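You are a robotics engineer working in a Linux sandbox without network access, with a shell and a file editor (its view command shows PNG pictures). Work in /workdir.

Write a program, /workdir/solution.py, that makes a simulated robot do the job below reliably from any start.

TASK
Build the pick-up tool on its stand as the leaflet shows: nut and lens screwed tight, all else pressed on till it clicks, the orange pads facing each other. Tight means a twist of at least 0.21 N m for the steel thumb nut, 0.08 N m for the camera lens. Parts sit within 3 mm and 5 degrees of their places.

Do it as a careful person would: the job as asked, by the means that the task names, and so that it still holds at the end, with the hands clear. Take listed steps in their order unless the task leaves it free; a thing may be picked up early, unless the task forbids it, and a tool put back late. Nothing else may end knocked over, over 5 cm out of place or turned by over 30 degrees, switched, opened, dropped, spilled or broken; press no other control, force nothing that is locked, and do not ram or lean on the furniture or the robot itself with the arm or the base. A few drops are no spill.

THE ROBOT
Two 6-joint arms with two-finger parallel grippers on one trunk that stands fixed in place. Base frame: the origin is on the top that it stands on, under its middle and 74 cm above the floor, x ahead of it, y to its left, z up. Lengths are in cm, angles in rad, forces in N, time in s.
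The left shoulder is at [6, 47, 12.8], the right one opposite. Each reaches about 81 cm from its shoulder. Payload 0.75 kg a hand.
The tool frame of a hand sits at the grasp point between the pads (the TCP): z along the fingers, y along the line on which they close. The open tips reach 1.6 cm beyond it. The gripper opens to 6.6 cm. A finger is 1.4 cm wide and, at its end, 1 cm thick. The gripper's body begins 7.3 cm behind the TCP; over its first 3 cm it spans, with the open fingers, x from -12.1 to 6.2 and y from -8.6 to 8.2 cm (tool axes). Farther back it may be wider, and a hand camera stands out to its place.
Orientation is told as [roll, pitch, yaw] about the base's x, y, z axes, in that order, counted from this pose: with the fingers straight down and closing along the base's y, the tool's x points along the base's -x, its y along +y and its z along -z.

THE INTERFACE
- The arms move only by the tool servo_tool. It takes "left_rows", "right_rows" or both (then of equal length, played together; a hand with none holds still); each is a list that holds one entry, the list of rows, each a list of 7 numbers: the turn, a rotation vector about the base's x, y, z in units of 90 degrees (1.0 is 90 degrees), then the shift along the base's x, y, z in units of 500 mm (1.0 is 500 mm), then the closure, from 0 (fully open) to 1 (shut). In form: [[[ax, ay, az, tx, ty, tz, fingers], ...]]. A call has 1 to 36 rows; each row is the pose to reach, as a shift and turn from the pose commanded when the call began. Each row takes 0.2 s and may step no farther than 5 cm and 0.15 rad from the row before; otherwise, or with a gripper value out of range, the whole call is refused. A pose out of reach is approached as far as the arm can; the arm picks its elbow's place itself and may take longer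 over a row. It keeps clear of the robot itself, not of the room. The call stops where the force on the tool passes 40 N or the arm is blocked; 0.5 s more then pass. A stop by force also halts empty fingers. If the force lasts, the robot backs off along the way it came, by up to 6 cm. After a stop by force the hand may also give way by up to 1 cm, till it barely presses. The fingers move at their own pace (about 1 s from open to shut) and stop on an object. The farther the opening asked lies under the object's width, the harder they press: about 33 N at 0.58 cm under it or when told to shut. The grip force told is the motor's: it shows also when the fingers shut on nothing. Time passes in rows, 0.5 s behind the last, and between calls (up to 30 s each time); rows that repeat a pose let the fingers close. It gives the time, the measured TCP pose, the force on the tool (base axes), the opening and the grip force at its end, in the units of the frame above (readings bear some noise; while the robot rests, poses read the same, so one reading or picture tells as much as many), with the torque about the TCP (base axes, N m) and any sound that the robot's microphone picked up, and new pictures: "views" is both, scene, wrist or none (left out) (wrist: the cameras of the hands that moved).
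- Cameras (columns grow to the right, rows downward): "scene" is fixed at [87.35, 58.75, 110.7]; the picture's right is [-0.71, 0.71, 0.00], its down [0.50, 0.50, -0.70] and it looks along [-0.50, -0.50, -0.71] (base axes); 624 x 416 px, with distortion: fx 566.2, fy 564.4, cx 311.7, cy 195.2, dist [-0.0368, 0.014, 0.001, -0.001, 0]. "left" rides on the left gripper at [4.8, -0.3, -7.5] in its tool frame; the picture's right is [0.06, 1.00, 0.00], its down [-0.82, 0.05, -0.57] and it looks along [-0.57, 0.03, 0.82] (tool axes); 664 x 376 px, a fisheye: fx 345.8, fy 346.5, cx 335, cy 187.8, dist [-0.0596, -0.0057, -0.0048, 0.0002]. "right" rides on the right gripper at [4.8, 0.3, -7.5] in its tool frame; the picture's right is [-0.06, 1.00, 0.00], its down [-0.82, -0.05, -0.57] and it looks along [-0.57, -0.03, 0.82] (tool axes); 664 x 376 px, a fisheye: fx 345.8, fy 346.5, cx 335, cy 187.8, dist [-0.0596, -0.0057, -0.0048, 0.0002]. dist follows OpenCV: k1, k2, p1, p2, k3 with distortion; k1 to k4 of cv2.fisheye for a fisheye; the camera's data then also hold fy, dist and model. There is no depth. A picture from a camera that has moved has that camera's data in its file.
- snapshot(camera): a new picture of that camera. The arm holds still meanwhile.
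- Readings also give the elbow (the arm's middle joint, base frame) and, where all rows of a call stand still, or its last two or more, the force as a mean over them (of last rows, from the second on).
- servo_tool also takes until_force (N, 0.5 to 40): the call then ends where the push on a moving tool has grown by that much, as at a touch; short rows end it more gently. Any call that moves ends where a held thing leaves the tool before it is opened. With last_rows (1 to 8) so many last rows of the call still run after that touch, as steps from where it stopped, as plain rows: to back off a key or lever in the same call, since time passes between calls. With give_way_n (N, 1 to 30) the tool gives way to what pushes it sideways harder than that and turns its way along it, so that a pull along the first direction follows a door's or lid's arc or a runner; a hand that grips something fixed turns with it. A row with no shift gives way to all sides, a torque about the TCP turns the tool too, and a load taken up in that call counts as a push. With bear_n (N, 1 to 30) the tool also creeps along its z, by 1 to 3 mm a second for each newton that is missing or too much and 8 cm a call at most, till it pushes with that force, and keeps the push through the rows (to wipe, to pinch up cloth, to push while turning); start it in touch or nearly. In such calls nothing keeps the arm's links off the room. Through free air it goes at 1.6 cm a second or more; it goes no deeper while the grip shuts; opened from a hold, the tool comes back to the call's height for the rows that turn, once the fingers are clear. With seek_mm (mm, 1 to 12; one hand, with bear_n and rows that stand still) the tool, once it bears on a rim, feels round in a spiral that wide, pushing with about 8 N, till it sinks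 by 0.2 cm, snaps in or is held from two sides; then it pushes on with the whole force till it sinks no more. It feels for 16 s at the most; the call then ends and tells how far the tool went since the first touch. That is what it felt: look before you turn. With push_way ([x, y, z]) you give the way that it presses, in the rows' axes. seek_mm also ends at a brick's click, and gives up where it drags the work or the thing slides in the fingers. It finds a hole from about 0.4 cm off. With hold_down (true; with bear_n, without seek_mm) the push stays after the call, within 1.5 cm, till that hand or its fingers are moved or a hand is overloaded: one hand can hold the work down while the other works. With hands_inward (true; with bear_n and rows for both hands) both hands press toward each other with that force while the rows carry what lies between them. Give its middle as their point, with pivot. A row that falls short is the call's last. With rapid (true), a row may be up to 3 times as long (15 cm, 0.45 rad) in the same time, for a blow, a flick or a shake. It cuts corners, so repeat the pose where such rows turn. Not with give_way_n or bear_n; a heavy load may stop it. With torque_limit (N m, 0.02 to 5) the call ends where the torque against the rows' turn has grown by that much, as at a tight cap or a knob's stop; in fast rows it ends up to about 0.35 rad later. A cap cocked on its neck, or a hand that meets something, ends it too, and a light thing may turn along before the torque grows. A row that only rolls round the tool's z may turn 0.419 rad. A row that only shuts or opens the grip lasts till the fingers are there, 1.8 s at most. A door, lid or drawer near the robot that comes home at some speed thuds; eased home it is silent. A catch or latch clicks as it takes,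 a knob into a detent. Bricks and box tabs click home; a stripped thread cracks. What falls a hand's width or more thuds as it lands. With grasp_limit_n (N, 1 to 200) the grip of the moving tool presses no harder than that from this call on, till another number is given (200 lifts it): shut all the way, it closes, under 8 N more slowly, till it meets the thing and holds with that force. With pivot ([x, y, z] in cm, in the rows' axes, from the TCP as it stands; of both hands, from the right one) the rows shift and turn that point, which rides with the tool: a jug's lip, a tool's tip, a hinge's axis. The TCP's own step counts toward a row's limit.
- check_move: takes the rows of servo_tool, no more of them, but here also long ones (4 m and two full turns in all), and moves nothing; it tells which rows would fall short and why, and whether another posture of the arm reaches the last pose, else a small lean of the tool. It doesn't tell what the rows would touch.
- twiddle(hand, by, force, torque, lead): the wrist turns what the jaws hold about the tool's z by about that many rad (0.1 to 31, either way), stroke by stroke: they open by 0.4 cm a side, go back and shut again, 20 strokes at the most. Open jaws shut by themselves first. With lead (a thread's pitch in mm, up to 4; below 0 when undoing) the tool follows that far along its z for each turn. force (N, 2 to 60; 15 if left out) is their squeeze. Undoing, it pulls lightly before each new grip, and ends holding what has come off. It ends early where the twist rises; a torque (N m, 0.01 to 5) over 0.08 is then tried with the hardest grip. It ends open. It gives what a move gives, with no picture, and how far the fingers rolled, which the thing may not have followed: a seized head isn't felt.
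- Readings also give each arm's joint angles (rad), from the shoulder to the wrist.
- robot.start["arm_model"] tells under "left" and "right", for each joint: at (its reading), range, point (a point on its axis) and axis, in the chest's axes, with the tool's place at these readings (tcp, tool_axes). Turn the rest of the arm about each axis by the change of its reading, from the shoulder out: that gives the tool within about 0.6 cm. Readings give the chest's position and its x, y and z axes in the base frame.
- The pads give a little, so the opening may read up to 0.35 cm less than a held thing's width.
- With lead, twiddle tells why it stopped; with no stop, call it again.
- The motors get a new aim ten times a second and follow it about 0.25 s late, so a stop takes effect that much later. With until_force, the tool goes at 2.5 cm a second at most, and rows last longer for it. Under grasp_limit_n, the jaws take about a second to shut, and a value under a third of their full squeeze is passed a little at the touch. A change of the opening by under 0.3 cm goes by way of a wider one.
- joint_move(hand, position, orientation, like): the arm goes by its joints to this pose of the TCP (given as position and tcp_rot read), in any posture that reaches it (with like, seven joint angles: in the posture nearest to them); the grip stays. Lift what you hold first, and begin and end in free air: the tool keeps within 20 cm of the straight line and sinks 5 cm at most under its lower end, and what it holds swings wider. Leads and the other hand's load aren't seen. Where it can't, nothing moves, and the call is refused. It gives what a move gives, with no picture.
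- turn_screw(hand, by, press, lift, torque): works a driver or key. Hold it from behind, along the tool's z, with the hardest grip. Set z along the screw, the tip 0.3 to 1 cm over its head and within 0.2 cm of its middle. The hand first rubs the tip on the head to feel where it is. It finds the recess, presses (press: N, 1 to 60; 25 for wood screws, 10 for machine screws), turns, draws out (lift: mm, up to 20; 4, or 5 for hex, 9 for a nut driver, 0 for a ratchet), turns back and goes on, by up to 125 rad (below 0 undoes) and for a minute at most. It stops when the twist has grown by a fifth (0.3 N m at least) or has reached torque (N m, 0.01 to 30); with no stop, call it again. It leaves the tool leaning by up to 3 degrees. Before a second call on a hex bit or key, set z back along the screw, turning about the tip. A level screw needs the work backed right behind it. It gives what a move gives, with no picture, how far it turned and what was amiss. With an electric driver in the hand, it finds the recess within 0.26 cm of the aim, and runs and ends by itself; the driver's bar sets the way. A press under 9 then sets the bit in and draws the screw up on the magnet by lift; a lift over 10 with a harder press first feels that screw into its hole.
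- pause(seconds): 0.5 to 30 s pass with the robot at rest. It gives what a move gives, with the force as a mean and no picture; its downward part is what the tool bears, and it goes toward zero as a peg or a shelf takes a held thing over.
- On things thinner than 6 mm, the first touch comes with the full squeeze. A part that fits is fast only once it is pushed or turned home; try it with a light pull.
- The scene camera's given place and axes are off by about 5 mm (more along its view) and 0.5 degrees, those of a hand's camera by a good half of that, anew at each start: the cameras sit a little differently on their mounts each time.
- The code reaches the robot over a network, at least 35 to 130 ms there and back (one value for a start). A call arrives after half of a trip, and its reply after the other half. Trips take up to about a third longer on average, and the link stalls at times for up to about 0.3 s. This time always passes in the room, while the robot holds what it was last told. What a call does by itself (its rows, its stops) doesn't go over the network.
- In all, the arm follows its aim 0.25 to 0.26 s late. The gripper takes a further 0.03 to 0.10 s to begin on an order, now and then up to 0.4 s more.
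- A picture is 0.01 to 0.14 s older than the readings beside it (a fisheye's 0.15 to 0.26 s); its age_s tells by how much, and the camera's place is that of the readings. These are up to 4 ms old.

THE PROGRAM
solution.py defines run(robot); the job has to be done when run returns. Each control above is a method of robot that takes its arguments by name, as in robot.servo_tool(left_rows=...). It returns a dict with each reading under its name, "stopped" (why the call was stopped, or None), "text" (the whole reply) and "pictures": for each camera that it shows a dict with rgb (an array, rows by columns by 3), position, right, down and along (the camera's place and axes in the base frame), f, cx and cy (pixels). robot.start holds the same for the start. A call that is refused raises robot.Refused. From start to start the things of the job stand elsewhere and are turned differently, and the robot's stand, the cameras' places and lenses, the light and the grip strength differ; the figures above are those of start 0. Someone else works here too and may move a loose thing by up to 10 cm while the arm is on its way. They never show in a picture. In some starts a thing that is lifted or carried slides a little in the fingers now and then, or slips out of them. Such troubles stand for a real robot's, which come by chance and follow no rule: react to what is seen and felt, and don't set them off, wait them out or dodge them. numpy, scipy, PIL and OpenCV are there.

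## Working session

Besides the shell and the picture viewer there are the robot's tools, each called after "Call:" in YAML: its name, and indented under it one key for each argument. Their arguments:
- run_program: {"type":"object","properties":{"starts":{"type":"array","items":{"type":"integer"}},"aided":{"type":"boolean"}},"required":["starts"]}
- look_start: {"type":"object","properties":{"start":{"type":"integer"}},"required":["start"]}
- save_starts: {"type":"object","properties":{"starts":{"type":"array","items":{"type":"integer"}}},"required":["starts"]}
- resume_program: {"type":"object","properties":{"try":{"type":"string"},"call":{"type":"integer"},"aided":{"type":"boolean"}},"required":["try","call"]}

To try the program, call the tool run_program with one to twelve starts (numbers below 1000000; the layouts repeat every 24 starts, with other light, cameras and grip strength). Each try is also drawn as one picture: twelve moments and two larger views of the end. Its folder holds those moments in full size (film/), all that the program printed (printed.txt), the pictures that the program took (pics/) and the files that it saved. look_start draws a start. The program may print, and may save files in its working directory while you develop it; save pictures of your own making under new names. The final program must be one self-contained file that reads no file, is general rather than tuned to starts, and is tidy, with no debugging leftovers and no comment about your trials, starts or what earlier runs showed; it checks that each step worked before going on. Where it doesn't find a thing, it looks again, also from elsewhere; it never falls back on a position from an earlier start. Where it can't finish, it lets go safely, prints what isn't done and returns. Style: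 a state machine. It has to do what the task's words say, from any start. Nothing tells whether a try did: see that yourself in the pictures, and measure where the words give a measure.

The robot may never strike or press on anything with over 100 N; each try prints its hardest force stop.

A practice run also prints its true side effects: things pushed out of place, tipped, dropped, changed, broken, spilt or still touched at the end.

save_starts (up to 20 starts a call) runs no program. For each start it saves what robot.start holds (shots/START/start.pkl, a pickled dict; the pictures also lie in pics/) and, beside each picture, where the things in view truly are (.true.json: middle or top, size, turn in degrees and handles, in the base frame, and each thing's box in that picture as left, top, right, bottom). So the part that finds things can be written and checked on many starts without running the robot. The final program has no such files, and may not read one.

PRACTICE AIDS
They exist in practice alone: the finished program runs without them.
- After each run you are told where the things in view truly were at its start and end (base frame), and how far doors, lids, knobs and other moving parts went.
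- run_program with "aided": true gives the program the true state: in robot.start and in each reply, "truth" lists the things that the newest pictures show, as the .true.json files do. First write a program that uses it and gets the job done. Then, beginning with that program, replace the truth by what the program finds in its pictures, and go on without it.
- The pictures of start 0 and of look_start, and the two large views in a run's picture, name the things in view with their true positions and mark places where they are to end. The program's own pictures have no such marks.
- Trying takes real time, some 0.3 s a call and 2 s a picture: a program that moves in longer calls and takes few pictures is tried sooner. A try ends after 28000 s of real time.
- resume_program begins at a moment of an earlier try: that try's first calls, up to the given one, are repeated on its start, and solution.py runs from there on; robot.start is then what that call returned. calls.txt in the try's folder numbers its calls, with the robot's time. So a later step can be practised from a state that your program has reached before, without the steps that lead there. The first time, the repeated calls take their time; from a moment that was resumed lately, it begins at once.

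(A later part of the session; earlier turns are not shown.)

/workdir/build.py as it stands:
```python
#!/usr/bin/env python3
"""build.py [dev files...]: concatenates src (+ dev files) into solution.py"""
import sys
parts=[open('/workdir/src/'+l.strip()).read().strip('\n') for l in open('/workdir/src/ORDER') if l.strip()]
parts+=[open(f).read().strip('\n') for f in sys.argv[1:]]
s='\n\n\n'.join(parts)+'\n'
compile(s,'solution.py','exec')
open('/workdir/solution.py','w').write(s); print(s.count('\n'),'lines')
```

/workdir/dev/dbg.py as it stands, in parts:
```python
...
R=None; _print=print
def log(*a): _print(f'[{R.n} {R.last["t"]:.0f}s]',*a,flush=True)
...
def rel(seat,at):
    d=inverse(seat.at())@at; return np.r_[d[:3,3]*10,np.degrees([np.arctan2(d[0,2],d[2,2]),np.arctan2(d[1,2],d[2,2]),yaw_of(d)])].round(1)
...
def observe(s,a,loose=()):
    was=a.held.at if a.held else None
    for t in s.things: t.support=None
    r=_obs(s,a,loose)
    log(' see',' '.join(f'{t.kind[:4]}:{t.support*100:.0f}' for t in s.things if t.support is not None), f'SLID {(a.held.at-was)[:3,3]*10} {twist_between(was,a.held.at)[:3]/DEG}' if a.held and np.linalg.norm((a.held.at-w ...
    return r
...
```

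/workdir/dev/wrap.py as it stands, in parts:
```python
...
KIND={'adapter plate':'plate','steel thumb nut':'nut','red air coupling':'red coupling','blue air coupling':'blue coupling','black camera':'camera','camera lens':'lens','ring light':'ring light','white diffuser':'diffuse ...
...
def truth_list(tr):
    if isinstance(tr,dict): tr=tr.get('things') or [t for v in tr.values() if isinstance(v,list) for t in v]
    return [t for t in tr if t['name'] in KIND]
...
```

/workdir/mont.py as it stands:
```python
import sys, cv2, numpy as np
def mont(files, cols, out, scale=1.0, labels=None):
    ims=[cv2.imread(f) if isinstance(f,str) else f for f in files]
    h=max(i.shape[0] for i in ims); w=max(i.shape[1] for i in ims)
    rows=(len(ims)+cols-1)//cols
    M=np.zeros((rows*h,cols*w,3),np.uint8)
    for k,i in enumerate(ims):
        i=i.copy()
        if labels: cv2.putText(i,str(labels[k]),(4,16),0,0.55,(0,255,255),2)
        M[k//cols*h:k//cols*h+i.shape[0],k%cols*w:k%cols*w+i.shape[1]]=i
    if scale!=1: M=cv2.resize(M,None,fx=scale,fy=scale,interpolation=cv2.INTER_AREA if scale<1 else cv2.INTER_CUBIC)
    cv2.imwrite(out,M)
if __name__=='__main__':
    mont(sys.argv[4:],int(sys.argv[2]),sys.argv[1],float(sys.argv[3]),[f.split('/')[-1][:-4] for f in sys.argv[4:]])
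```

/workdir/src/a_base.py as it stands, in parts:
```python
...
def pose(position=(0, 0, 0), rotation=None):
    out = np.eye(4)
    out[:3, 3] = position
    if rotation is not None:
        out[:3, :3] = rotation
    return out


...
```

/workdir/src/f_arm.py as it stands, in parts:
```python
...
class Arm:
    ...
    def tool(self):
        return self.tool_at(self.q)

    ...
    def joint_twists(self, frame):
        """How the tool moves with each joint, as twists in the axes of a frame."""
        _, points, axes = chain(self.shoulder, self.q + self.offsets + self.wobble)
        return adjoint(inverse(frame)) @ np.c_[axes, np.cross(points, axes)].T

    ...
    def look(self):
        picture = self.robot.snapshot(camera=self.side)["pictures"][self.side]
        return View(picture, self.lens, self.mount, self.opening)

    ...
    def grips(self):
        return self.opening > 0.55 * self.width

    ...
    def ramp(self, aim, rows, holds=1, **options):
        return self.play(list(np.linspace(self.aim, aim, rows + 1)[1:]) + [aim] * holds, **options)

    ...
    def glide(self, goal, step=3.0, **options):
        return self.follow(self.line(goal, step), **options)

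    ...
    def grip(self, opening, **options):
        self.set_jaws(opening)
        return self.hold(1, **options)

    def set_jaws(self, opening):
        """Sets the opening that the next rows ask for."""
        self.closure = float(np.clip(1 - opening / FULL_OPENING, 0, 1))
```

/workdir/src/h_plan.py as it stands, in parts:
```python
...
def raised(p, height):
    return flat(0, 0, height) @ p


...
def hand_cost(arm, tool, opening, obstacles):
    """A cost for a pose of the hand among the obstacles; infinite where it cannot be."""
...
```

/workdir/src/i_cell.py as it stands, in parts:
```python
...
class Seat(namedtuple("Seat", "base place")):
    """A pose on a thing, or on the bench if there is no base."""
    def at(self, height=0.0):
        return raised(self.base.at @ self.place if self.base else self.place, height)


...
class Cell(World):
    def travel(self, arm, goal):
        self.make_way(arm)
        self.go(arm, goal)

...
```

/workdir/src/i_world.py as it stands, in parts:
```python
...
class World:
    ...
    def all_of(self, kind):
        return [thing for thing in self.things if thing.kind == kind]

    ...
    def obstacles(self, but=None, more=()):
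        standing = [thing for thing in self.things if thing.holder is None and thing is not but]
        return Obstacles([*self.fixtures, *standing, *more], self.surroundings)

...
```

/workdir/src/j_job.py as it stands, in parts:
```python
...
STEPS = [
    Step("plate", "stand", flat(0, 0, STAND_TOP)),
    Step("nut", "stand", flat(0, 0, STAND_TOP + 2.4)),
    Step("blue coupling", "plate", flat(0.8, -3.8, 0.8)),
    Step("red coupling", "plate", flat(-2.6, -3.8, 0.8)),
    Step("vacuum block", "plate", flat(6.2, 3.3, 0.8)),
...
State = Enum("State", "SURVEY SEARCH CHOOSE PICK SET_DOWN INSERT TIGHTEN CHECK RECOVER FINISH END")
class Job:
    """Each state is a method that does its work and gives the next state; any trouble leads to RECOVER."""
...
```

```bash
cd /workdir && cat dev/wrap.py dev/dbg.py dev/quiet.py dev/y1.py dev/load.py
```

```text
import pickle, time, sys, traceback
np.set_printoptions(precision=2,suppress=True,linewidth=170)
class Logged:
    def __init__(s,robot,n=0):
        s.Refused=robot.Refused; s._r=robot; s.start=robot.start; s.n=n; s.f=open('calls.pkl','wb'); s.truth={}; s.last=robot.start; s._rec('start',{},robot.start); s.t0=time.time()
    def _rec(s,name,kw,r):
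        pickle.dump((s.n,name,kw,r),s.f); s.f.flush()
        if r.get('truth') and r.get('pictures'): s.truth=r['truth']
    def __getattr__(s,name):
        def call(**kw):
            s.n+=1
            r=getattr(s._r,name)(**kw); s._rec(name,kw,r)
            if 'left_position' in r: s.last=r
            return r
        return call
def notes(r): return ' | '.join(l for l in r['text'].split('\n') if not l.startswith(('t:','left_','right_','chest','left joints allow','right joints allow')))
KIND={'adapter plate':'plate','steel thumb nut':'nut','red air coupling':'red coupling','blue air coupling':'blue coupling','black camera':'camera','camera lens':'lens','ring light':'ring light','white diffuser':'diffuser','gripper body':'gripper body','vacuum block':'vacuum block','gripper finger':'finger','suction cup':'cup','finger rest':'rest'}
def true_pose(t):
    return flat(t['centre'][0],t['centre'][1],t['foot_top_z'][0],t['yaw']*DEG)@flat(-0.15*(t['name']=='gripper finger'),0)
def truth_list(tr):
    if isinstance(tr,dict): tr=tr.get('things') or [t for v in tr.values() if isinstance(v,list) for t in v]
    return [t for t in tr if t['name'] in KIND]
def register():
    import types
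    m=types.ModuleType('<run_path>'); m.__dict__.update(globals()); sys.modules['<run_path>']=m
def load_state(run,n):
    import glob
    register(); return pickle.load(open(glob.glob(f'/workdir/runs/{run}*/state{n}.pkl')[0],'rb'))
import os,glob,functools
cv2.setNumThreads(1)
R=None; _print=print
def log(*a): _print(f'[{R.n} {R.last["t"]:.0f}s]',*a,flush=True)
def hy(T): return f"{yaw_of(T@pose((0,0,0),DOWN))/DEG:.0f}/{np.degrees(np.arcsin(np.clip(T[2,0],-1,1))):.0f}"
def desc(p): return f"{p.part.kind} {p.part.at[:2,3].round()} {p.arm.side[0]} c{p.cost:.1f} w{p.width:.2f} {hy(p.part.at@p.grip)}>{hy(p.seat.at()@p.grip)}"+('' if p.seat.base else f' MOVE to {p.seat.place[:3,3]} up{p.seat.place[2,2]:.1f}')
def rel(seat,at):
    d=inverse(seat.at())@at; return np.r_[d[:3,3]*10,np.degrees([np.arctan2(d[0,2],d[2,2]),np.arctan2(d[1,2],d[2,2]),yaw_of(d)])].round(1)
def hook(cls,name):
    def deco(after):
        f=getattr(cls,name)
        @functools.wraps(f)
        def g(s,*a,**k):
            r=f(s,*a,**k); after(r,s,*a,**k); return r
        setattr(cls,name,g)
    return deco
_obs=World.observe
def observe(s,a,loose=()):
    was=a.held.at if a.held else None
    for t in s.things: t.support=None
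    r=_obs(s,a,loose)
    log(' see',' '.join(f'{t.kind[:4]}:{t.support*100:.0f}' for t in s.things if t.support is not None), f'SLID {(a.held.at-was)[:3,3]*10} {twist_between(was,a.held.at)[:3]/DEG}' if a.held and np.linalg.norm((a.held.at-was)[:3,3])>.15 else '')
    return r
World.observe=observe
@hook(World,'merit')
def _(r,s,shot,t): log(' merit',t.kind,round(r,2))
@hook(World,'prune')
def _(r,s): log('SURVEY missing',s.missing())
@hook(World,'sightings')
def _(r,s,shots,least): log(' sightings',least,' '.join(f"{k[:4]}{m:.2f}({at[0,3]:.0f},{at[1,3]:.0f},{at[2,3]:.1f},t{np.degrees(np.arccos(at[2,2])):.0f})" for m,k,at in r[:6]))
@hook(Cell,'lower')
def _(r,s,a,seat,h,*k):
    if h<HANDLING[a.held.kind].entry+.4: log(f' lower {h:.2f}',rel(seat,a.tool@a.held.at),'lag',((a.aim-a.q-a.sag)*1e3).round().astype(int))
@hook(Cell,'press')
def _(r,s,a,seat,*k): log(' press',r,rel(seat,a.tool@a.held.at))
@hook(Cell,'stroke')
def _(r,s,a,part,angle,rows,sq,tw): log(f' stroke {r[0]:.2f}/{angle:.2f} {r[1]} sq{sq} tw{tw}',((a.tool-part.at)[:3,3]*10).round(1))
@hook(Cell,'stroke_range')
def _(r,s,a,part): log(' range',np.round(r,2),'at',round(a.q[5],2))
@hook(Arm,'reset_aim')
def _(r,s): log(' reset_aim')
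@hook(Job,'check')
def _(r,s):
    p=s.plan; tr=[t for t in truth_list(R.truth or []) if KIND[t['name']]==p.part.kind]
    t=min(tr,key=lambda t:np.hypot(*(p.part.at[:2,3]-t['centre'][:2])),default=None)
    log('CHECK',p.part.kind,r.name,rel(p.seat,p.part.at),'' if t is None else f"true {t['centre'][:2]} z{t['foot_top_z'][0]} yaw{t['yaw']} tilt{t['tilt']}")
_choose=Job.choose
def choose(s):
    register(); r=s.cell.robot
    for o in s.cell.arms+[s.cell]: o.robot=None
    pickle.dump(s,open(f'state{R.nread}.pkl','wb'))
    for o in s.cell.arms+[s.cell]: o.robot=r
    n=R.nread; t0=time.time(); st=_choose(s); log(f'== state{n} real {time.time()-R.t0:.0f}s',desc(s.plan) if st is State.PICK else st.name,f'({time.time()-t0:.0f}s)'); return st
Job.choose=choose
def run(robot):
    global R
    R=Logged(robot); R.nread=0; rec=R._rec
    def _rec(name,kw,r):
        rec(name,kw,r)
        if 'left_position' in r:
            R.nread=R.n; R.last=r
            if r.get('heard') or r['stopped'] or 'out of reach' in r['text']: log('  !',r.get('heard') or '',(r['stopped'] or notes(r)[:160]*(not r.get('heard'))).replace('; the commanded pose is now the measured one',''))
    R._rec=_rec
    if robot.start['t']>0:
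        run_,n=open('/workdir/dev/resume.txt').read().split(); job=load_state(run_,int(n)); c=job.cell; R.n=R.nread=int(n)
        for o in c.arms+[c]: o.robot=R
        for t in c.things+c.fixtures: t.shape=SHAPES[t.kind]
        for a in c.arms: a.take(robot.start)
        for a in c.arms:
            if np.abs(a.aim-a.q).max()>.045: a.sag=np.array([0,-.02,.005,0,-.015,0]); a.lead=np.zeros(6); a.reset_aim(); a.hold(2); a.free=True
        job.run(State.CHOOSE)
    else: Job(R).run()
    log('END real',round(time.time()-R.t0))
def print(*a):
    log(*a)
_out=open('log.txt','w')
def log(*a):
    s=' '.join(map(str,(f'[{R.n} {R.last["t"]:.0f}s]',*a))); _out.write(s+'\n'); _out.flush()
    if str(a[0]).startswith(('Trouble','Not','No ','The ','END')): _print(s)
def wrench(a,f,point): return a.joint_twists(pose(point))[3:].T@np.array(f,float)/100/a.STIFFNESS
def tr(a,kind):
    a.look(); log('   truth',[(t['centre'],t['yaw'],t['tilt'],t['foot_top_z'][0]) for t in truth_list(R.truth) if KIND[t['name']]==kind])
def experiment(job,state):
    c=job.cell
    for kind,a in (('camera',c.arms[1]),('gripper body',c.arms[0])):
        part=c.all_of(kind)[0]; obs=c.obstacles()
        g,w=min(grips(part,0.0),key=lambda e:hand_cost(a,part.at@e[0],e[1]+1.2,obs)); T=part.at@g; P=T[:3,3]
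        a.set_jaws(w+1.2); c.travel(a,raised(T,6)); c.observe(a); a.glide(raised(part.at@g,3),.6); c.observe(a); a.glide(part.at@g,.2); a.grip(0,grasp_limit_n=200)
        rest=a.q+a.sag; a.ramp(rest,2); z0=a.tool[:3,3].copy(); log('gripped',kind,a.opening,a.reply.get('heard'))
        def step(tag,aim):
            k=a.clicks; a.ramp(aim,2,1); log(' ',tag,'pos',((a.tool[:3,3]-z0)*10).round(1),'F',a.reply[a.side+'_wrist_force'],'T',a.reply[a.side+'_torque']); return a.clicks-k
        def repress():
            for lift in (0,.2,.4,.7):
                if lift:
                    a.free=False; a.glide(pose(z0+Z*lift,a.tool[:3,:3]),.1); log('  lifted',((a.tool[:3,3]-z0)*10).round(1)); a.ramp(rest,5)
                for F in (4,8,14,20):
                    if step(f'push{F}',rest+wrench(a,(0,0,-F),P))>0: a.ramp(rest,2); return
                a.ramp(rest,2)
            tr(a,kind)
        for name,d in (('up',Z),('toolx',T[:3,0]),('tooly',T[:3,1])):
            for F in (2,4,6,8,10,13,16,20)[:8 if name=='up' else 6]:
                if step(f'{name}{F}',rest+wrench(a,d*F,P))<0:
                    tr(a,kind); a.ramp(rest,2); repress(); break
            a.ramp(rest,2)
        for T6 in (.1,.15,.2,.3,.4):
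            if step(f'twist{T6}',rest+np.eye(6)[5]*T6/10.4)<0: tr(a,kind); a.ramp(rest,2); repress(); break
        a.ramp(rest,2); a.grip(w+1.2); a.free=False; a.glide(raised(a.tool,6),.7)
Job.run=experiment
import sys,glob,pickle,json,time
sys.path.insert(0,'/workdir'); sys.path.insert(0,'/workdir/dev')
from mont import mont
ORDER=[l.strip() for l in open('/workdir/src/ORDER') if l.strip()]
for _f in ORDER: exec(compile(open('/workdir/src/'+_f).read(),'/workdir/src/'+_f,'exec'))
np.set_printoptions(precision=2,suppress=True,linewidth=170)
def read_pose(r,h): return pose(r[h+'_position'],Rotation.from_euler('xyz',r[h+'_tcp_rot']).as_matrix()@DOWN)
def cam_pose(p):
    u,_,v=np.linalg.svd(np.array([p['right'],p['down'],p['along']],float).T); return pose(p['position'],u@v)
def nominal_mount(h):
    s=1 if h=='right' else -1
    u,_,v=np.linalg.svd(np.array([[-.06*s,.998,0],[-.817,-.049*s,-.575],[-.574,-.034*s,.818]]).T); return pose((4.75,.29*s,-7.55),u@v)
_L={}
def mkview(r,h):
    p=r['pictures'][h]; k=(p['f'],p['cx'])
    if k not in _L: _L[k]=Lens(p)
    v=View(p,_L[k],nominal_mount(h),r[h+'_gripper_width']); v.read=read_pose(r,h); v.cam=v.read@nominal_mount(h); v.h=h; v.r=r; v.rgb=p['rgb']; return v
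def old_views(runs=('005_start2','006_start2')):
    out={}
    for run in runs:
        for i,e in enumerate(pickle.load(open(f'/workdir/runs/{run}/log.pkl','rb'))):
            for h in ['left','right']:
                if h in e['r'].get('pictures',{}): out[f'{run[:3]}.{i}{h[0]}']=mkview(e['r'],h)
    return out
def draw(v,items,size=None,zoom=2,centre=None,on_table=False):
    """items: (shape, seen_at[, colour]); size: crop around first item"""
    pts=[(Outline(v,it[0],it[1]).pixels,it[2] if len(it)>2 else (0,0,255)) for it in items]
    im=np.ascontiguousarray(v.rgb[...,::-1]); o=np.zeros(2); wh=np.array([664,376])*zoom
    if size:
        P=pts[0][0] if len(pts[0][0]) else np.array([[330.,180]]); c=(P.min(0)+P.max(0))/2; wh=np.array(size if np.ndim(size) else (size,size)); zoom=min(wh/(P.max(0)-P.min(0)+24)); o=c-wh/2/zoom
    im=cv2.warpAffine(im,np.array([[1/zoom,0,o[0]],[0,1/zoom,o[1]]]),tuple(int(k) for k in wh),flags=cv2.INTER_CUBIC|cv2.WARP_INVERSE_MAP)
    for P,c in pts:
        for u in (P-o)*zoom: cv2.circle(im,(int(u[0]*16),int(u[1]*16)),16,c,-1,cv2.LINE_AA,4)
    return np.ascontiguousarray(im[::-1,::-1])
def rectify(v,seen_at,z,xr,yr,res=0.02):
    xs,ys=np.meshgrid(np.arange(xr[0],xr[1],res),np.arange(yr[1],yr[0],-res))
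    uv=v.lens.project(apply(seen_at,np.dstack([xs,ys,0*xs+z]))).astype(np.float32)
    im=cv2.remap(np.ascontiguousarray(v.rgb[...,::-1]),uv,None,cv2.INTER_CUBIC)
    for x in range(int(xr[0]),int(xr[1])+1):
        for y in range(int(yr[0]),int(yr[1])+1):
            cv2.drawMarker(im,(int(round((x-xr[0])/res)),int(round((yr[1]-y)/res))),(0,0,255) if x%5==0 and y%5==0 else (0,200,0),cv2.MARKER_CROSS,7)
    return im
SH={'left':np.array([6,47,12.8]),'right':np.array([6,-47,12.8])}
def calls(run):
    f=open(glob.glob(f'/workdir/runs/{run}*/calls.pkl')[0],'rb'); out=[]
    while True:
        try: out.append(pickle.load(f))
        except Exception: return out
def notes(r): return ' | '.join(l for l in r['text'].split('\n') if not l.startswith(('t:','left_','right_','chest','left joints allow','right joints allow')))
exec(open('/workdir/dev/wrap.py').read())
np.set_printoptions(precision=2,suppress=True,linewidth=170)
class Fake:
    def __init__(s,start): s.start=start
def truth_of(start):
    th={}
    for c in ['scene','left','right']:
        for t in json.load(open(f'/workdir/shots/{start%24}/pics/000_{c}.true.json'))['things']: th[(t['name'],tuple(t['centre']))]=t
    return [t for t in th.values() if t['name'] in KIND]
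def replay(run):
    """yields (n, arm, view) for each snapshot, keeping the arms' readings up to date"""
    C=calls(run); B=Belief(); arms={h:Arm(Fake(C[0][3]),h,B) for h in SH}
    def gen():
        for n,name,kw,r in C[1:]:
            if 'left_position' in r:
                for a in arms.values(): a.take(r)
            if name=='snapshot' and kw['camera'] in arms:
                a=arms[kw['camera']]; p=r['pictures'][a.side]; v=View(p,a.lens,a.mount,a.opening); v.rgb=p['rgb']; v.h=a.side; yield n,a,v
    return B,arms,gen()
def job_of(run,n=None):
    import types
    m=types.ModuleType('<run_path>'); m.__dict__.update(globals()); sys.modules['<run_path>']=m
    fs=sorted(glob.glob(f'/workdir/runs/{run}*/state*.pkl'),key=lambda f:int(f.split('state')[-1][:-4]))
    f=[f for f in fs if n is None or int(f.split('state')[-1][:-4])<=n] or fs[:1]
    j=pickle.load(open(f[-1],'rb'))
    for t in j.cell.things+j.cell.fixtures: t.shape=SHAPES[t.kind]
    return j
def shot_of(W,C,n):
    _,name,kw,r=C[n]; a=W.arms[kw['camera']=='right']; last=[c[3] for c in C[:n] if 'left_position' in c[3]][-1]; a.take(last)
    v=View(r['pictures'][a.side],a.lens,a.mount,a.opening); v.rgb=r['pictures'][a.side]['rgb']; return Shot(a,a.q,v)
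```

View /workdir/start0/pics/000_scene.png

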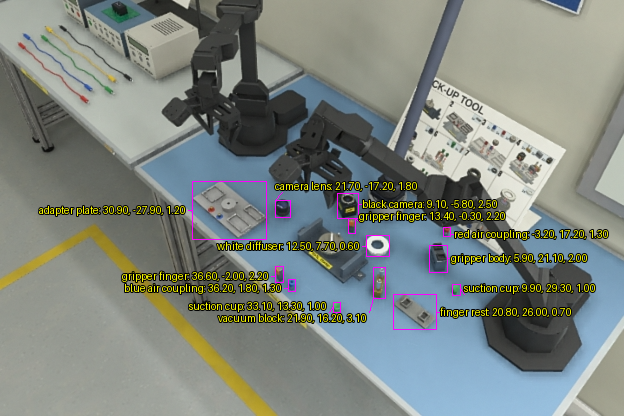

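```bash
cd /workdir && grep -v " see " runs/036_start0/log.txt | cut -c1-150 | sed -n '1,400p' | awk 'NR>=60' | head -150; ls runs/036_start0
```

```text
[250 461s]  lower -0.05 [ 0.5  0.1  0.5 -0.1 -0.1  0. ] lag [-5 12  5 -2 -6  6]
[251 462s]   ! snap 
[252 464s]  press True [ 0.7  0.1 -0.6  0.  -0.1 -0.1]
[255 468s] CHECK camera CHOOSE [ 0.4  0.2 -0.6 -0.2 -0.4 -0.2] true [22.2, -5.6] z5.1 yaw179.0 tilt0
[257 468s] == state254 real 601s lens [ 22. -17.] r c3.9 w3.87 -91/-0>14/-0 (1s)
[261 480s]  merit lens 1.18
[269 496s]  reset_aim
[274 502s]  lower 0.90 [-1.1 -1.1 10.2  0.1  0.  -0.2] lag [-3  9  9 -1 -8  3]
[275 504s]  lower 0.25 [ 0.1  0.2  2.8 -0.2  0.1  0.1] lag [ 2 13  1  2  2  0]
[277 505s]  range [-2.8  2.8] at 0.94
[282 516s]   ! pop 
[284 519s]  stroke 5.58/5.60 False sq12 tw0.05 [-0.4 -2.5 21. ]
[291 534s]  stroke 5.60/5.60 False sq12 tw0.05 [ 0.1  1.7 22.9]
[298 549s]  stroke 5.58/5.60 False sq12 tw0.05 [-0.6 -1.5 23.7]
[303 560s]   !  stopped in row 10 (right hand): the torque grew by the amount asked
[305 562s]  stroke 3.32/5.60 True sq12 tw0.05 [ 0.9  0.5 25.3]
[310 572s]   !  stopped in row 3 (right hand): the torque grew by the amount asked
[312 575s]  stroke 0.09/1.00 True sq200 tw0.11 [-1.3  1.4 25.4]
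[314 577s] CHECK lens CHOOSE [-0.1 -0.1  1.  -0.2 -0.1 -0. ] true [22.2, -5.7] z9.7 yaw57.0 tilt0
[321 589s] == state313 real 723s cup [10. 30.] l c2.6 w1.82 -55/-0>14/0 (9s)
[324 593s]  merit cup 1.33
[335 609s]  lower 1.05 [ 0.3  0.8 11.3  0.2  0.1  0.1] lag [-5 -4 -1  5  1 -3]
[336 612s]  lower -0.05 [ 0.4  1.5  0.9 -0.5  0.1 -0.2] lag [  0  12   6  -4 -11   2]
[342 620s]  press False [ 0.9  1.6 -0.1 -0.1  0.2 -0.3]
[342 620s] Trouble: the cup does not click
[350 631s]  lower 1.05 [ 1.7  2.1  9.  -0.2 -0.5 -0. ] lag [ 3 11 -3  1 -1  2]
[351 634s]  lower -0.05 [ 0.8 -0.8  4.2  0.1  0.3 -0.1] lag [ -1  17  10   0 -10  -7]
[357 642s]  press False [ 1.1 -0.  -1.2 -0.1  0.4  0.1]
[357 642s] Trouble: the cup does not click
[365 652s]  lower 1.05 [ 1.  -0.2 10.2 -0.1  0.1  0.1] lag [ 5 12 -8 -1  5 -2]
[366 655s]  lower -0.05 [-0.3 -0.6  4.1  0.2  0.2  0.2] lag [  3  15  13  -2 -11   6]
[367 656s]   ! snap 
[368 657s]  press True [ 0.6 -0.4 -1.3 -0.1 -0.2  0.3]
[371 660s] CHECK cup CHOOSE [ 0.4 -0.4 -0.9  0.3 -0.2  0.2] true [19.1, 5.6] z10.5 yaw176.0 tilt0
[373 660s] == state370 real 816s cup [34. 13.] l c4.6 w1.82 164/0>-136/0 (3s)
[377 672s]  merit cup 1.28
[388 691s]  lower 1.05 [ 0.4  0.2 10.8 -0.1  0.4 -0.2] lag [ 7 16 -3 -8  5  5]
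[389 693s]  lower -0.05 [-0.9  0.1 -0.7  0.2 -0.1 -0.2] lag [ 5  8  6  1 -3  0]
[390 695s]   ! snap 
[391 696s]  press True [-1.5 -0.4 -2.3  0.2 -0.1 -0.2]
[394 699s] CHECK cup CHOOSE [-0.3 -0.3 -0.7 -0.5 -0.3 -0.2] true [19.2, 8.8] z10.5 yaw44.0 tilt0
[400 706s] == state393 real 860s finger [37. -2.] l c7.7 w1.38 167/-0>-91/-1 (5s)
[403 714s]  merit finger 1.3
[414 735s]  lower 1.15 [-0.   0.3  8.7  0.   0.  -0.1] lag [ 0  9 -3 -3  7  4]
[415 737s]  lower -0.05 [-0.3  0.3  0.4 -0.  -0.2 -0.3] lag [ 1  9  9  0 -8 -2]
[416 739s]   ! snap, pop 
[421 745s]  press False [-0.3  0.6 -0.9  0.2 -0.2 -0.3]
[421 745s] Trouble: the finger does not click
[429 757s]  lower 1.15 [-0.1  1.2 13.1  0.3  0.  -0.1] lag [-3 16  0  4  0 -5]
[430 760s]  lower -0.05 [-0.4  0.4  6.7  0.3  0.2  0.1] lag [  1  19  15   2 -16   0]
[432 778s]  lower -0.05 [5.2 1.7 2.6 2.  1.4 1. ] lag [  6  63 -76  -9  62  26]
[438 786s]  press False [5.6 1.  2.  1.7 1.1 1. ]
[438 786s] Trouble: the finger does not click
[443 792s]  reset_aim
[448 798s]  lower 1.15 [ 0.2 -0.6 12.2 -0.2  0.  -0.1] lag [  4 -11   9  -5  -8   3]
[449 801s]  lower -0.05 [-1.3 -0.8  5.4  0.6  0.1 -0.2] lag [ 0 17 13  1 -8 -2]
[455 809s]   ! pop 
[455 809s]  press False [-1.6  0.2  3.3  0.5  0.3 -0.3]
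[455 809s] Trouble: the finger does not click
[463 820s]  lower 1.15 [ 0.3  0.4 11.4  0.  -0.1  0. ] lag [ 5 -9  2 -1 -1  4]
[464 823s]  lower -0.05 [-3.1 -0.7  6.   1.   0.3  0.2] lag [ 3 19 12  2  0  7]
[466 841s]  lower -0.05 [-3.2 -1.3  0.4  1.2  0.2  0.7] lag [ -6  14 -11  10  25   6]
[472 849s]  press False [-2.  -1.2 -0.3  0.3  0.8  0.2]
[472 849s] Trouble: the finger does not click
[480 861s]  lower 1.15 [-1.4  1.5 12.4 -0.1 -0.3 -0.1] lag [  4   6  13   0 -11   6]
[481 864s]  lower -0.05 [-1.  -1.4  2.7  0.3  0.2 -0.1] lag [ 3 12 11 -3 -5  3]
[487 872s]  press False [ 0.1 -0.5  0.3 -0.1 -0.2  0.3]
[487 872s] Trouble: the finger does not click
[495 884s]  lower 1.15 [-1.4 -0.  11.7  0.1 -0.  -0.1] lag [-5  7  9  0 -2  2]
[496 886s]  lower -0.05 [-5.8  0.5  5.9  1.3  0.2 -0.3] lag [-2 15 16  6  2  0]
[498 905s]  lower -0.05 [-7.5 -0.2  0.5  0.6 -0.3 -0.1] lag [ -1 -26  29  13   1  -7]
[500 908s]   ! snap 
[501 909s]  press True [-4.   0.1 -0.3 -0.2  0.3 -0.4]
[502 910s]   ! pop 
[504 912s] CHECK finger CHOOSE [-0.2 -0.2 -0.2 -7.9  0.7 -1.3] true [24.2, 5.4] z9.1 yaw88.0 tilt7
[506 912s] == state503 real 1199s finger [14. -0.] l c10.1 w1.38 26/-12>-91/-12 (1s)
[509 920s]  merit finger 1.26
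[520 943s]  lower 1.15 [ 1.3  0.2 12.1 -0.1  0.   0.1] lag [ 5  8  9 -2 -3  7]
[521 946s]  lower -0.05 [ 1.6  0.6  4.8 -0.6 -0.1  0. ] lag [ 3 18 11  1 -6  3]
[527 954s]  press False [ 1.6  0.9  4.6 -0.6 -0.2 -0.1]
[527 954s] Trouble: the finger does not click
[535 965s]  lower 1.15 [ 1.4  0.6 11.9 -0.2 -0.1 -0.3] lag [-4  8  8  4  0 -1]
[536 968s]  lower -0.05 [ 3.4  0.6 10.7 -1.1 -0.5 -0.1] lag [ -3  25  20   0 -12   4]
[537 979s]   ! snap stopped in row 3 (left hand): it sank and bears again, or is held from two sides
[538 981s]  lower -0.05 [-7.7 -4.6 16.2  0.1 -0.5 -0.4] lag [ -1  55  -6  -8 -39   0]
[541 984s] CHECK finger CHOOSE [-6.2 -3.1  0.5 -3.1 -1.2  0.6] true [23.9, 9.8] z9.7 yaw-92.0 tilt0
[545 990s] == state540 real 1303s ring light [  6. -30.] r c5.6 w5.78 88/0>164/0 (5s)
[548 995s]  merit ring light 1.12
[559 1014s]  lower 1.85 [ 0.2  0.  19.8 -0.4 -0.3  0.1] lag [-2 -2  3 -4  1  0]
[560 1018s]  lower -0.05 [ 0.1 -0.4  4.3 -0.5  0.1 -0.2] lag [ 4 19  7 -3 -6  2]
[562 1020s]   ! snap 
[563 1022s]  press True [-0.  -0.2 -1.2 -0.   0.2 -0.3]
[566 1024s] CHECK ring light CHOOSE [ 0.  -0.4 -1.2  0.   0.2 -0.3] true [22.3, -5.6] z11.5 yaw58.0 tilt0
[568 1024s] == state565 real 1357s diffuser [13.  8.] r c10.2 w5.77 170/12>179/13 (5s)
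[571 1032s]  merit diffuser 1.27
[582 1055s]  lower 1.05 [-0.8  0.4 11.3  0.2 -0.2 -0.2] lag [ 4 12  6 -1 -3  2]
[583 1057s]   ! snap 
[583 1057s]  lower -0.05 [ 0.  -0.2  1.  -0.2 -0.3  0.4] lag [ 3 17 -2 -1  4 10]
[586 1060s] CHECK diffuser CHOOSE [ 0.1 -0.3  0.8  0.3 -0.4  0.4] true [22.2, -5.6] z12.4 yaw-83.0 tilt0
[586 1060s] == state585 real 1401s FINISH (0s)
[588 1069s] The tool is built.
[588 1069s] END real 1406
calls.pkl
calls.txt
film
film.png
log.txt
pics
printed.txt
solution.py
state135.pkl
state161.pkl
state185.pkl
state207.pkl
state229.pkl
state254.pkl
state31.pkl
state313.pkl
state370.pkl
state393.pkl
state503.pkl
state540.pkl
state565.pkl
state585.pkl
state60.pkl
```

```bash
cd /workdir && cat > dev/y1.py <<'EOF'
STEPS[:]=[s for s in STEPS if s.kind in ('plate','nut','gripper body','camera')]
def wrench(a,f,point): return a.joint_twists(pose(point))[3:].T@np.array(f,float)/100/a.STIFFNESS
def tr(a,kind):
    a.look(); log('   truth',[(t['centre'],t['yaw'],t['tilt'],t['foot_top_z'][0]) for t in truth_list(R.truth) if KIND[t['name']]==kind])
def experiment(job):
    c=job.cell
    if len(job.done)<4: return State.END
    for kind in ('camera','gripper body'):
        part=c.all_of(kind)[0]; obs=c.obstacles()
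        a,g,w=min(((a,g,w) for a in c.arms for g,w in grips(part,0.0)),key=lambda e:hand_cost(e[0],part.at@e[1],e[2]+1.2,obs)); T=part.at@g; P=T[:3,3]
        a.set_jaws(w+1.2); c.travel(a,raised(T,6)); c.observe(a); a.glide(raised(part.at@g,3),.6); c.observe(a); a.glide(part.at@g,.2); a.grip(0,grasp_limit_n=200)
        rest=a.q+a.sag; a.ramp(rest,2); z0=a.tool[:3,3].copy(); log('gripped',kind,a.opening,a.reply.get('heard'),'q',a.q,'toolx',T[:3,0],'rel',rel(Seat(None,T),a.tool))
        def step(tag,aim):
            k=a.clicks; a.ramp(aim,2,1); log(' ',tag,'pos',((a.tool[:3,3]-z0)*10).round(1),'F',a.reply[a.side+'_wrist_force'],'T',a.reply[a.side+'_torque'],'tau',((a.aim-a.q-a.sag)*a.STIFFNESS).round(2)); return a.clicks-k
        def repress():
            for lift in (0,.2,.4,.7):
                if lift:
                    a.free=False; a.glide(pose(z0+Z*lift,a.tool[:3,:3]),.1); log('  lifted',((a.tool[:3,3]-z0)*10).round(1)); a.ramp(rest,5)
                for F in (5,10,18):
                    if step(f'push{F}',rest+wrench(a,(0,0,-F),P))>0: a.ramp(rest,2); return
                a.ramp(rest,2)
            tr(a,kind)
        for name,d in (('toolx',T[:3,0]),('tooly',T[:3,1]),('up',Z)):
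            for F in (1,2,3,4,6,8,11,14) if name!='up' else (3,6,9,12,15,18,22):
                if step(f'{name}{F}',rest+wrench(a,d*F,P))<0:
                    tr(a,kind); a.ramp(rest,2); repress(); break
            a.ramp(rest,2)
        for T6 in (.1,.15,.2,.3,.4):
            if step(f'twist{T6}',rest+np.eye(6)[5]*T6/10.4)<0: tr(a,kind); a.ramp(rest,2); repress(); break
        a.ramp(rest,2); a.grip(w+1.2); a.free=False; a.glide(raised(a.tool,6),.7)
    return State.END
Job.finish=experiment
EOF
python3 build.py dev/wrap.py dev/dbg.py dev/quiet.py dev/y1.py; (nohup sh -c 'for i in $(seq 1 40); do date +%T; top -bn1 | head -14 | tail -8; free -m | head -2; sleep 30; done' > /tmp/top.log 2>&1 &)
```

```text
1992 lines
```

Call:
run_program:
  starts: [0,1,5,7]
  aided: true

```text
start 0: the program crashed; ended at 288 s after 124 calls; force stops 0; side effects: none; picture: runs/038_start0/film.png
truly, at the start (base frame, cm): adapter plate middle [30.9, -27.9, 1.2], turned 90.0 degrees; steel thumb nut middle [14.1, -26.6, 1.0], turned 6.0 degrees; red air coupling middle [-3.2, 17.2, 1.3], turned -99.0 degrees; blue air coupling middle [36.2, 1.8, 1.3], turned 97.0 degrees; black camera middle [9.1, -5.8, 2.5], turned -27.0 degrees; camera lens middle [21.7, -17.2, 1.8], turned 10.0 degrees; ring light middle [5.6, -30.5, 0.8], turned -20.0 degrees; white diffuser middle [12.5, 7.7, 0.6], turned -93.0 degrees; gripper body middle [5.9, 21.1, 2.0], turned 51.0 degrees; vacuum block middle [21.9, 16.2, 3.1], turned -149.0 degrees; gripper finger middle [36.6, -2.0, 2.2], turned -12.0 degrees; suction cup middle [9.9, 29.3, 1.0], turned 104.0 degrees; gripper finger middle [13.4, -0.3, 2.2], turned 26.0 degrees; suction cup middle [33.1, 13.3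, 1.0], turned -17.0 degrees; finger rest middle [20.8, 26.0, 0.7], turned 90.0 degrees
truly, at the end (base frame, cm): adapter plate middle [22.4, 0.9, 5.5], turned 89.0 degrees; steel thumb nut middle [22.3, 1.0, 7.9], turned 126.0 degrees; red air coupling middle [-3.2, 17.2, 1.3], turned -99.0 degrees; blue air coupling middle [36.2, 1.8, 1.3], turned 97.0 degrees; black camera middle [9.1, -5.8, 2.5], turned -27.0 degrees; camera lens middle [21.7, -17.2, 1.8], turned 10.0 degrees; ring light middle [5.6, -30.5, 0.8], turned -20.0 degrees; white diffuser middle [12.5, 7.7, 0.6], turned -93.0 degrees; gripper body middle [5.9, 21.1, 2.0], turned 51.0 degrees; vacuum block middle [21.9, 16.2, 3.1], turned -149.0 degrees; gripper finger middle [36.6, -2.0, 2.2], turned -12.0 degrees; suction cup middle [9.9, 29.3, 1.0], turned 104.0 degrees; gripper finger middle [13.4, -0.3, 2.2], turned 26.0 degrees; suction cup middle [33.1, 13.3, 1.0], turned -17.0 degrees; finger rest middle [20.8, 26.0, 0.7], turned 90.0 degrees; leaflet middle [-17.5, 10.3, 13.3], turned 87.0 degrees
Traceback (most recent call last):
  File "solution.py", line 1949, in run
    else: Job(R).run()
          ~~~~~~~~~~^^
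  File "solution.py", line 1749, in run
    state = getattr(self, state.name.lower())()
  File "solution.py", line 1816, in tighten
    self.cell.screw(self.plan.arm, self.plan.part, self.plan.seat)
    ~~~~~~~~~~~~~~~^^^^^^^^^^^^^^^^^^^^^^^^^^^^^^^^^^^^^^^^^^^^^^^
  File "solution.py", line 1703, in screw
    twists, firm = twists[turned > length:] or twists, False
                   ~~~~~~^^^^^^^^^^^^^^^^^^
TypeError: slice indices must be integers or None or have an __index__ method

start 1: the program crashed; ended at 233 s after 112 calls; force stops 0; side effects: none; picture: runs/038_start1/film.png
truly, at the start (base frame, cm): adapter plate middle [8.8, 24.7, 1.2], turned 53.0 degrees; steel thumb nut middle [38.9, 17.3, 1.0], turned 53.0 degrees; red air coupling middle [32.8, -28.6, 1.3], turned 6.0 degrees; blue air coupling middle [35.9, -23.0, 1.3], turned -66.0 degrees; black camera middle [23.3, 21.0, 2.5], turned -14.0 degrees; camera lens middle [23.6, -7.0, 1.8], turned -105.0 degrees; ring light middle [31.8, 16.3, 0.8], turned -81.0 degrees; white diffuser middle [19.4, -21.4, 0.6], turned -179.0 degrees; gripper body middle [2.2, -18.4, 2.0], turned 135.0 degrees; vacuum block middle [26.4, -52.9, 3.1], turned 68.0 degrees; gripper finger middle [23.6, -34.1, 2.2], turned 68.0 degrees; suction cup middle [27.1, -24.3, 1.0], turned -48.0 degrees; gripper finger middle [9.6, -20.8, 2.2], turned 43.0 degrees; suction cup middle [31.0, -16.7, 1.0], turned 68.0 degrees; finger rest middle [14.2, -31.0, 0.7], turned -90.0 degrees; leaflet middle [51.6, -9.2, 13.3], turned -94.0 degrees
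truly, at the end (base frame, cm): adapter plate middle [12.7, -5.9, 5.5], turned -92.0 degrees; steel thumb nut middle [12.7, -6.0, 8.1], turned 102.0 degrees; red air coupling middle [32.8, -28.6, 1.3], turned 6.0 degrees; blue air coupling middle [35.9, -23.0, 1.3], turned -66.0 degrees; black camera middle [23.3, 21.0, 2.5], turned -14.0 degrees; camera lens middle [23.6, -7.0, 1.8], turned -105.0 degrees; ring light middle [31.8, 16.3, 0.8], turned -81.0 degrees; white diffuser middle [19.4, -21.4, 0.6], turned -179.0 degrees; gripper body middle [2.2, -18.4, 2.0], turned 135.0 degrees; vacuum block middle [26.4, -52.9, 3.1], turned 68.0 degrees; gripper finger middle [23.6, -34.1, 2.2], turned 68.0 degrees; suction cup middle [27.1, -24.3, 1.0], turned -48.0 degrees; gripper finger middle [9.6, -20.8, 2.2], turned 43.0 degrees; suction cup middle [31.0, -16.7, 1.0], turned 68.0 degrees; finger rest middle [14.2, -31.0, 0.7], turned -90.0 degrees; leaflet middle [51.6, -9.2, 13.3], turned -94.0 degrees
Traceback (most recent call last):
  File "solution.py", line 1949, in run
    else: Job(R).run()
          ~~~~~~~~~~^^
  File "solution.py", line 1749, in run
    state = getattr(self, state.name.lower())()
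  File "solution.py", line 1816, in tighten
    self.cell.screw(self.plan.arm, self.plan.part, self.plan.seat)
    ~~~~~~~~~~~~~~~^^^^^^^^^^^^^^^^^^^^^^^^^^^^^^^^^^^^^^^^^^^^^^^
  File "solution.py", line 1703, in screw
    twists, firm = twists[turned > length:] or twists, False
                   ~~~~~~^^^^^^^^^^^^^^^^^^
TypeError: slice indices must be integers or None or have an __index__ method

start 5: the program ran to its end; ended at 583 s after 330 calls; force stops 1, the hardest at 40 N; side effects: none; picture: runs/038_start5/film.png
truly, at the start (base frame, cm): adapter plate middle [6.9, 15.6, 1.2], turned 2.0 degrees; steel thumb nut middle [9.5, -19.3, 1.0], turned -167.0 degrees; red air coupling middle [19.9, 26.8, 1.3], turned -140.0 degrees; blue air coupling middle [21.8, -42.9, 1.3], turned 158.0 degrees; black camera middle [15.3, 33.9, 2.5], turned -39.0 degrees; camera lens middle [38.4, 16.8, 1.8], turned 96.0 degrees; ring light middle [22.2, 13.1, 0.8], turned -166.0 degrees; white diffuser middle [29.2, 3.2, 0.6], turned 68.0 degrees; gripper body middle [20.7, -23.7, 2.0], turned 116.0 degrees; vacuum block middle [32.1, -27.9, 3.1], turned -115.0 degrees; gripper finger middle [3.9, -12.8, 2.2], turned 15.0 degrees; suction cup middle [24.9, -9.3, 1.0], turned 155.0 degrees; gripper finger middle [19.2, 5.8, 2.2], turned 31.0 degrees; suction cup middle [24.9, -15.1, 1.0], turned -114.0 degrees; leaflet middle [49.4, -14.3, 13.3], turned -93.0 degrees; finger rest middle [14.2, -31.0, 0.7], turned -90.0 degrees
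truly, at the end (base frame, cm): adapter plate middle [12.6, -6.0, 5.5], turned -90.0 degrees; steel thumb nut middle [12.7, -6.0, 7.6], turned -5.0 degrees; red air coupling middle [19.9, 26.8, 1.3], turned -140.0 degrees; blue air coupling middle [21.8, -42.9, 1.3], turned 158.0 degrees; black camera middle [12.2, 0.6, 7.7], turned 132.0 degrees; camera lens middle [38.4, 16.8, 1.8], turned 96.0 degrees; ring light middle [22.2, 13.1, 0.8], turned -166.0 degrees; white diffuser middle [29.2, 3.2, 0.6], turned 68.0 degrees; gripper body middle [10.9, -12.2, 7.1], turned 90.0 degrees; vacuum block middle [32.1, -27.9, 3.1], turned -115.0 degrees; gripper finger middle [3.9, -12.8, 2.2], turned 15.0 degrees; suction cup middle [24.9, -9.3, 1.0], turned 155.0 degrees; gripper finger middle [19.2, 5.8, 2.2], turned 31.0 degrees; suction cup middle [24.9, -15.1, 1.0], turned -114.0 degrees; finger rest middle [14.2, -31.0, 0.7], turned -90.0 degrees; leaflet middle [49.4, -14.3, 13.3], turned -93.0 degrees
[330 582s] END real 823

start 7: the program ran to its end; ended at 118 s after 52 calls; force stops 0; side effects: none; picture: runs/038_start7/film.png
truly, at the start (base frame, cm): adapter plate middle [5.8, 18.6, 1.2], turned -74.0 degrees; steel thumb nut middle [29.0, -3.4, 1.0], turned 24.0 degrees; red air coupling middle [34.5, -11.6, 1.3], turned 107.0 degrees; black camera middle [17.9, 22.7, 2.5], turned 120.0 degrees; camera lens middle [29.5, 29.4, 1.8], turned -58.0 degrees; ring light middle [32.1, 20.8, 0.8], turned 113.0 degrees; white diffuser middle [22.5, 8.9, 0.6], turned -116.0 degrees; gripper body middle [36.6, -35.1, 2.0], turned -120.0 degrees; vacuum block middle [27.5, -13.2, 3.1], turned 117.0 degrees; gripper finger middle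 [24.5, -5.2, 2.2], turned -140.0 degrees; suction cup middle [0.1, -11.7, 1.0], turned -93.0 degrees; gripper finger middle [38.3, -27.6, 2.2], turned -127.0 degrees; suction cup middle [28.6, -24.1, 1.0], turned -44.0 degrees; leaflet middle [51.9, -11.3, 13.3], turned -90.0 degrees; finger rest middle [14.2, -31.0, 0.7], turned -90.0 degrees
truly, at the end (base frame, cm): adapter plate middle [5.7, 19.1, 1.2], turned -74.0 degrees; steel thumb nut middle [29.0, -3.4, 1.0], turned 24.0 degrees; red air coupling middle [34.5, -11.6, 1.3], turned 107.0 degrees; blue air coupling middle [7.8, -35.0, 1.3], turned 56.0 degrees; black camera middle [17.9, 22.7, 2.5], turned 120.0 degrees; camera lens middle [29.5, 29.4, 1.8], turned -58.0 degrees; ring light middle [32.1, 20.8, 0.8], turned 113.0 degrees; white diffuser middle [22.5, 8.9, 0.6], turned -116.0 degrees; gripper body middle [36.6, -35.1, 2.0], turned -120.0 degrees; vacuum block middle [27.5, -13.2, 3.1], turned 117.0 degrees; gripper finger middle [24.5, -5.2, 2.2], turned -140.0 degrees; suction cup middle [0.1, -11.7, 1.0], turned -93.0 degrees; gripper finger middle [38.3, -27.6, 2.2], turned -127.0 degrees; suction cup middle [28.6, -24.1, 1.0], turned -44.0 degrees; finger rest middle [14.2, -31.0, 0.7], turned -90.0 degrees; leaflet middle [51.9, -11.3, 13.3], turned -90.0 degrees
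[44 108s] Trouble: the plate slipped out of the left hand
[45 109s] Trouble: the plate slipped out of the left hand
[46 110s] Trouble: the plate slipped out of the left hand
[47 112s] Trouble: the plate slipped out of the left hand
[48 113s] Trouble: the plate slipped out of the left hand
[49 114s] Trouble: the plate slipped out of the left hand
[50 115s] Trouble: the plate slipped out of the left hand
[51 116s] Trouble: the plate slipped out of the left hand
[52 118s] Trouble: the plate slipped out of the left hand
[52 118s] END real 173
```

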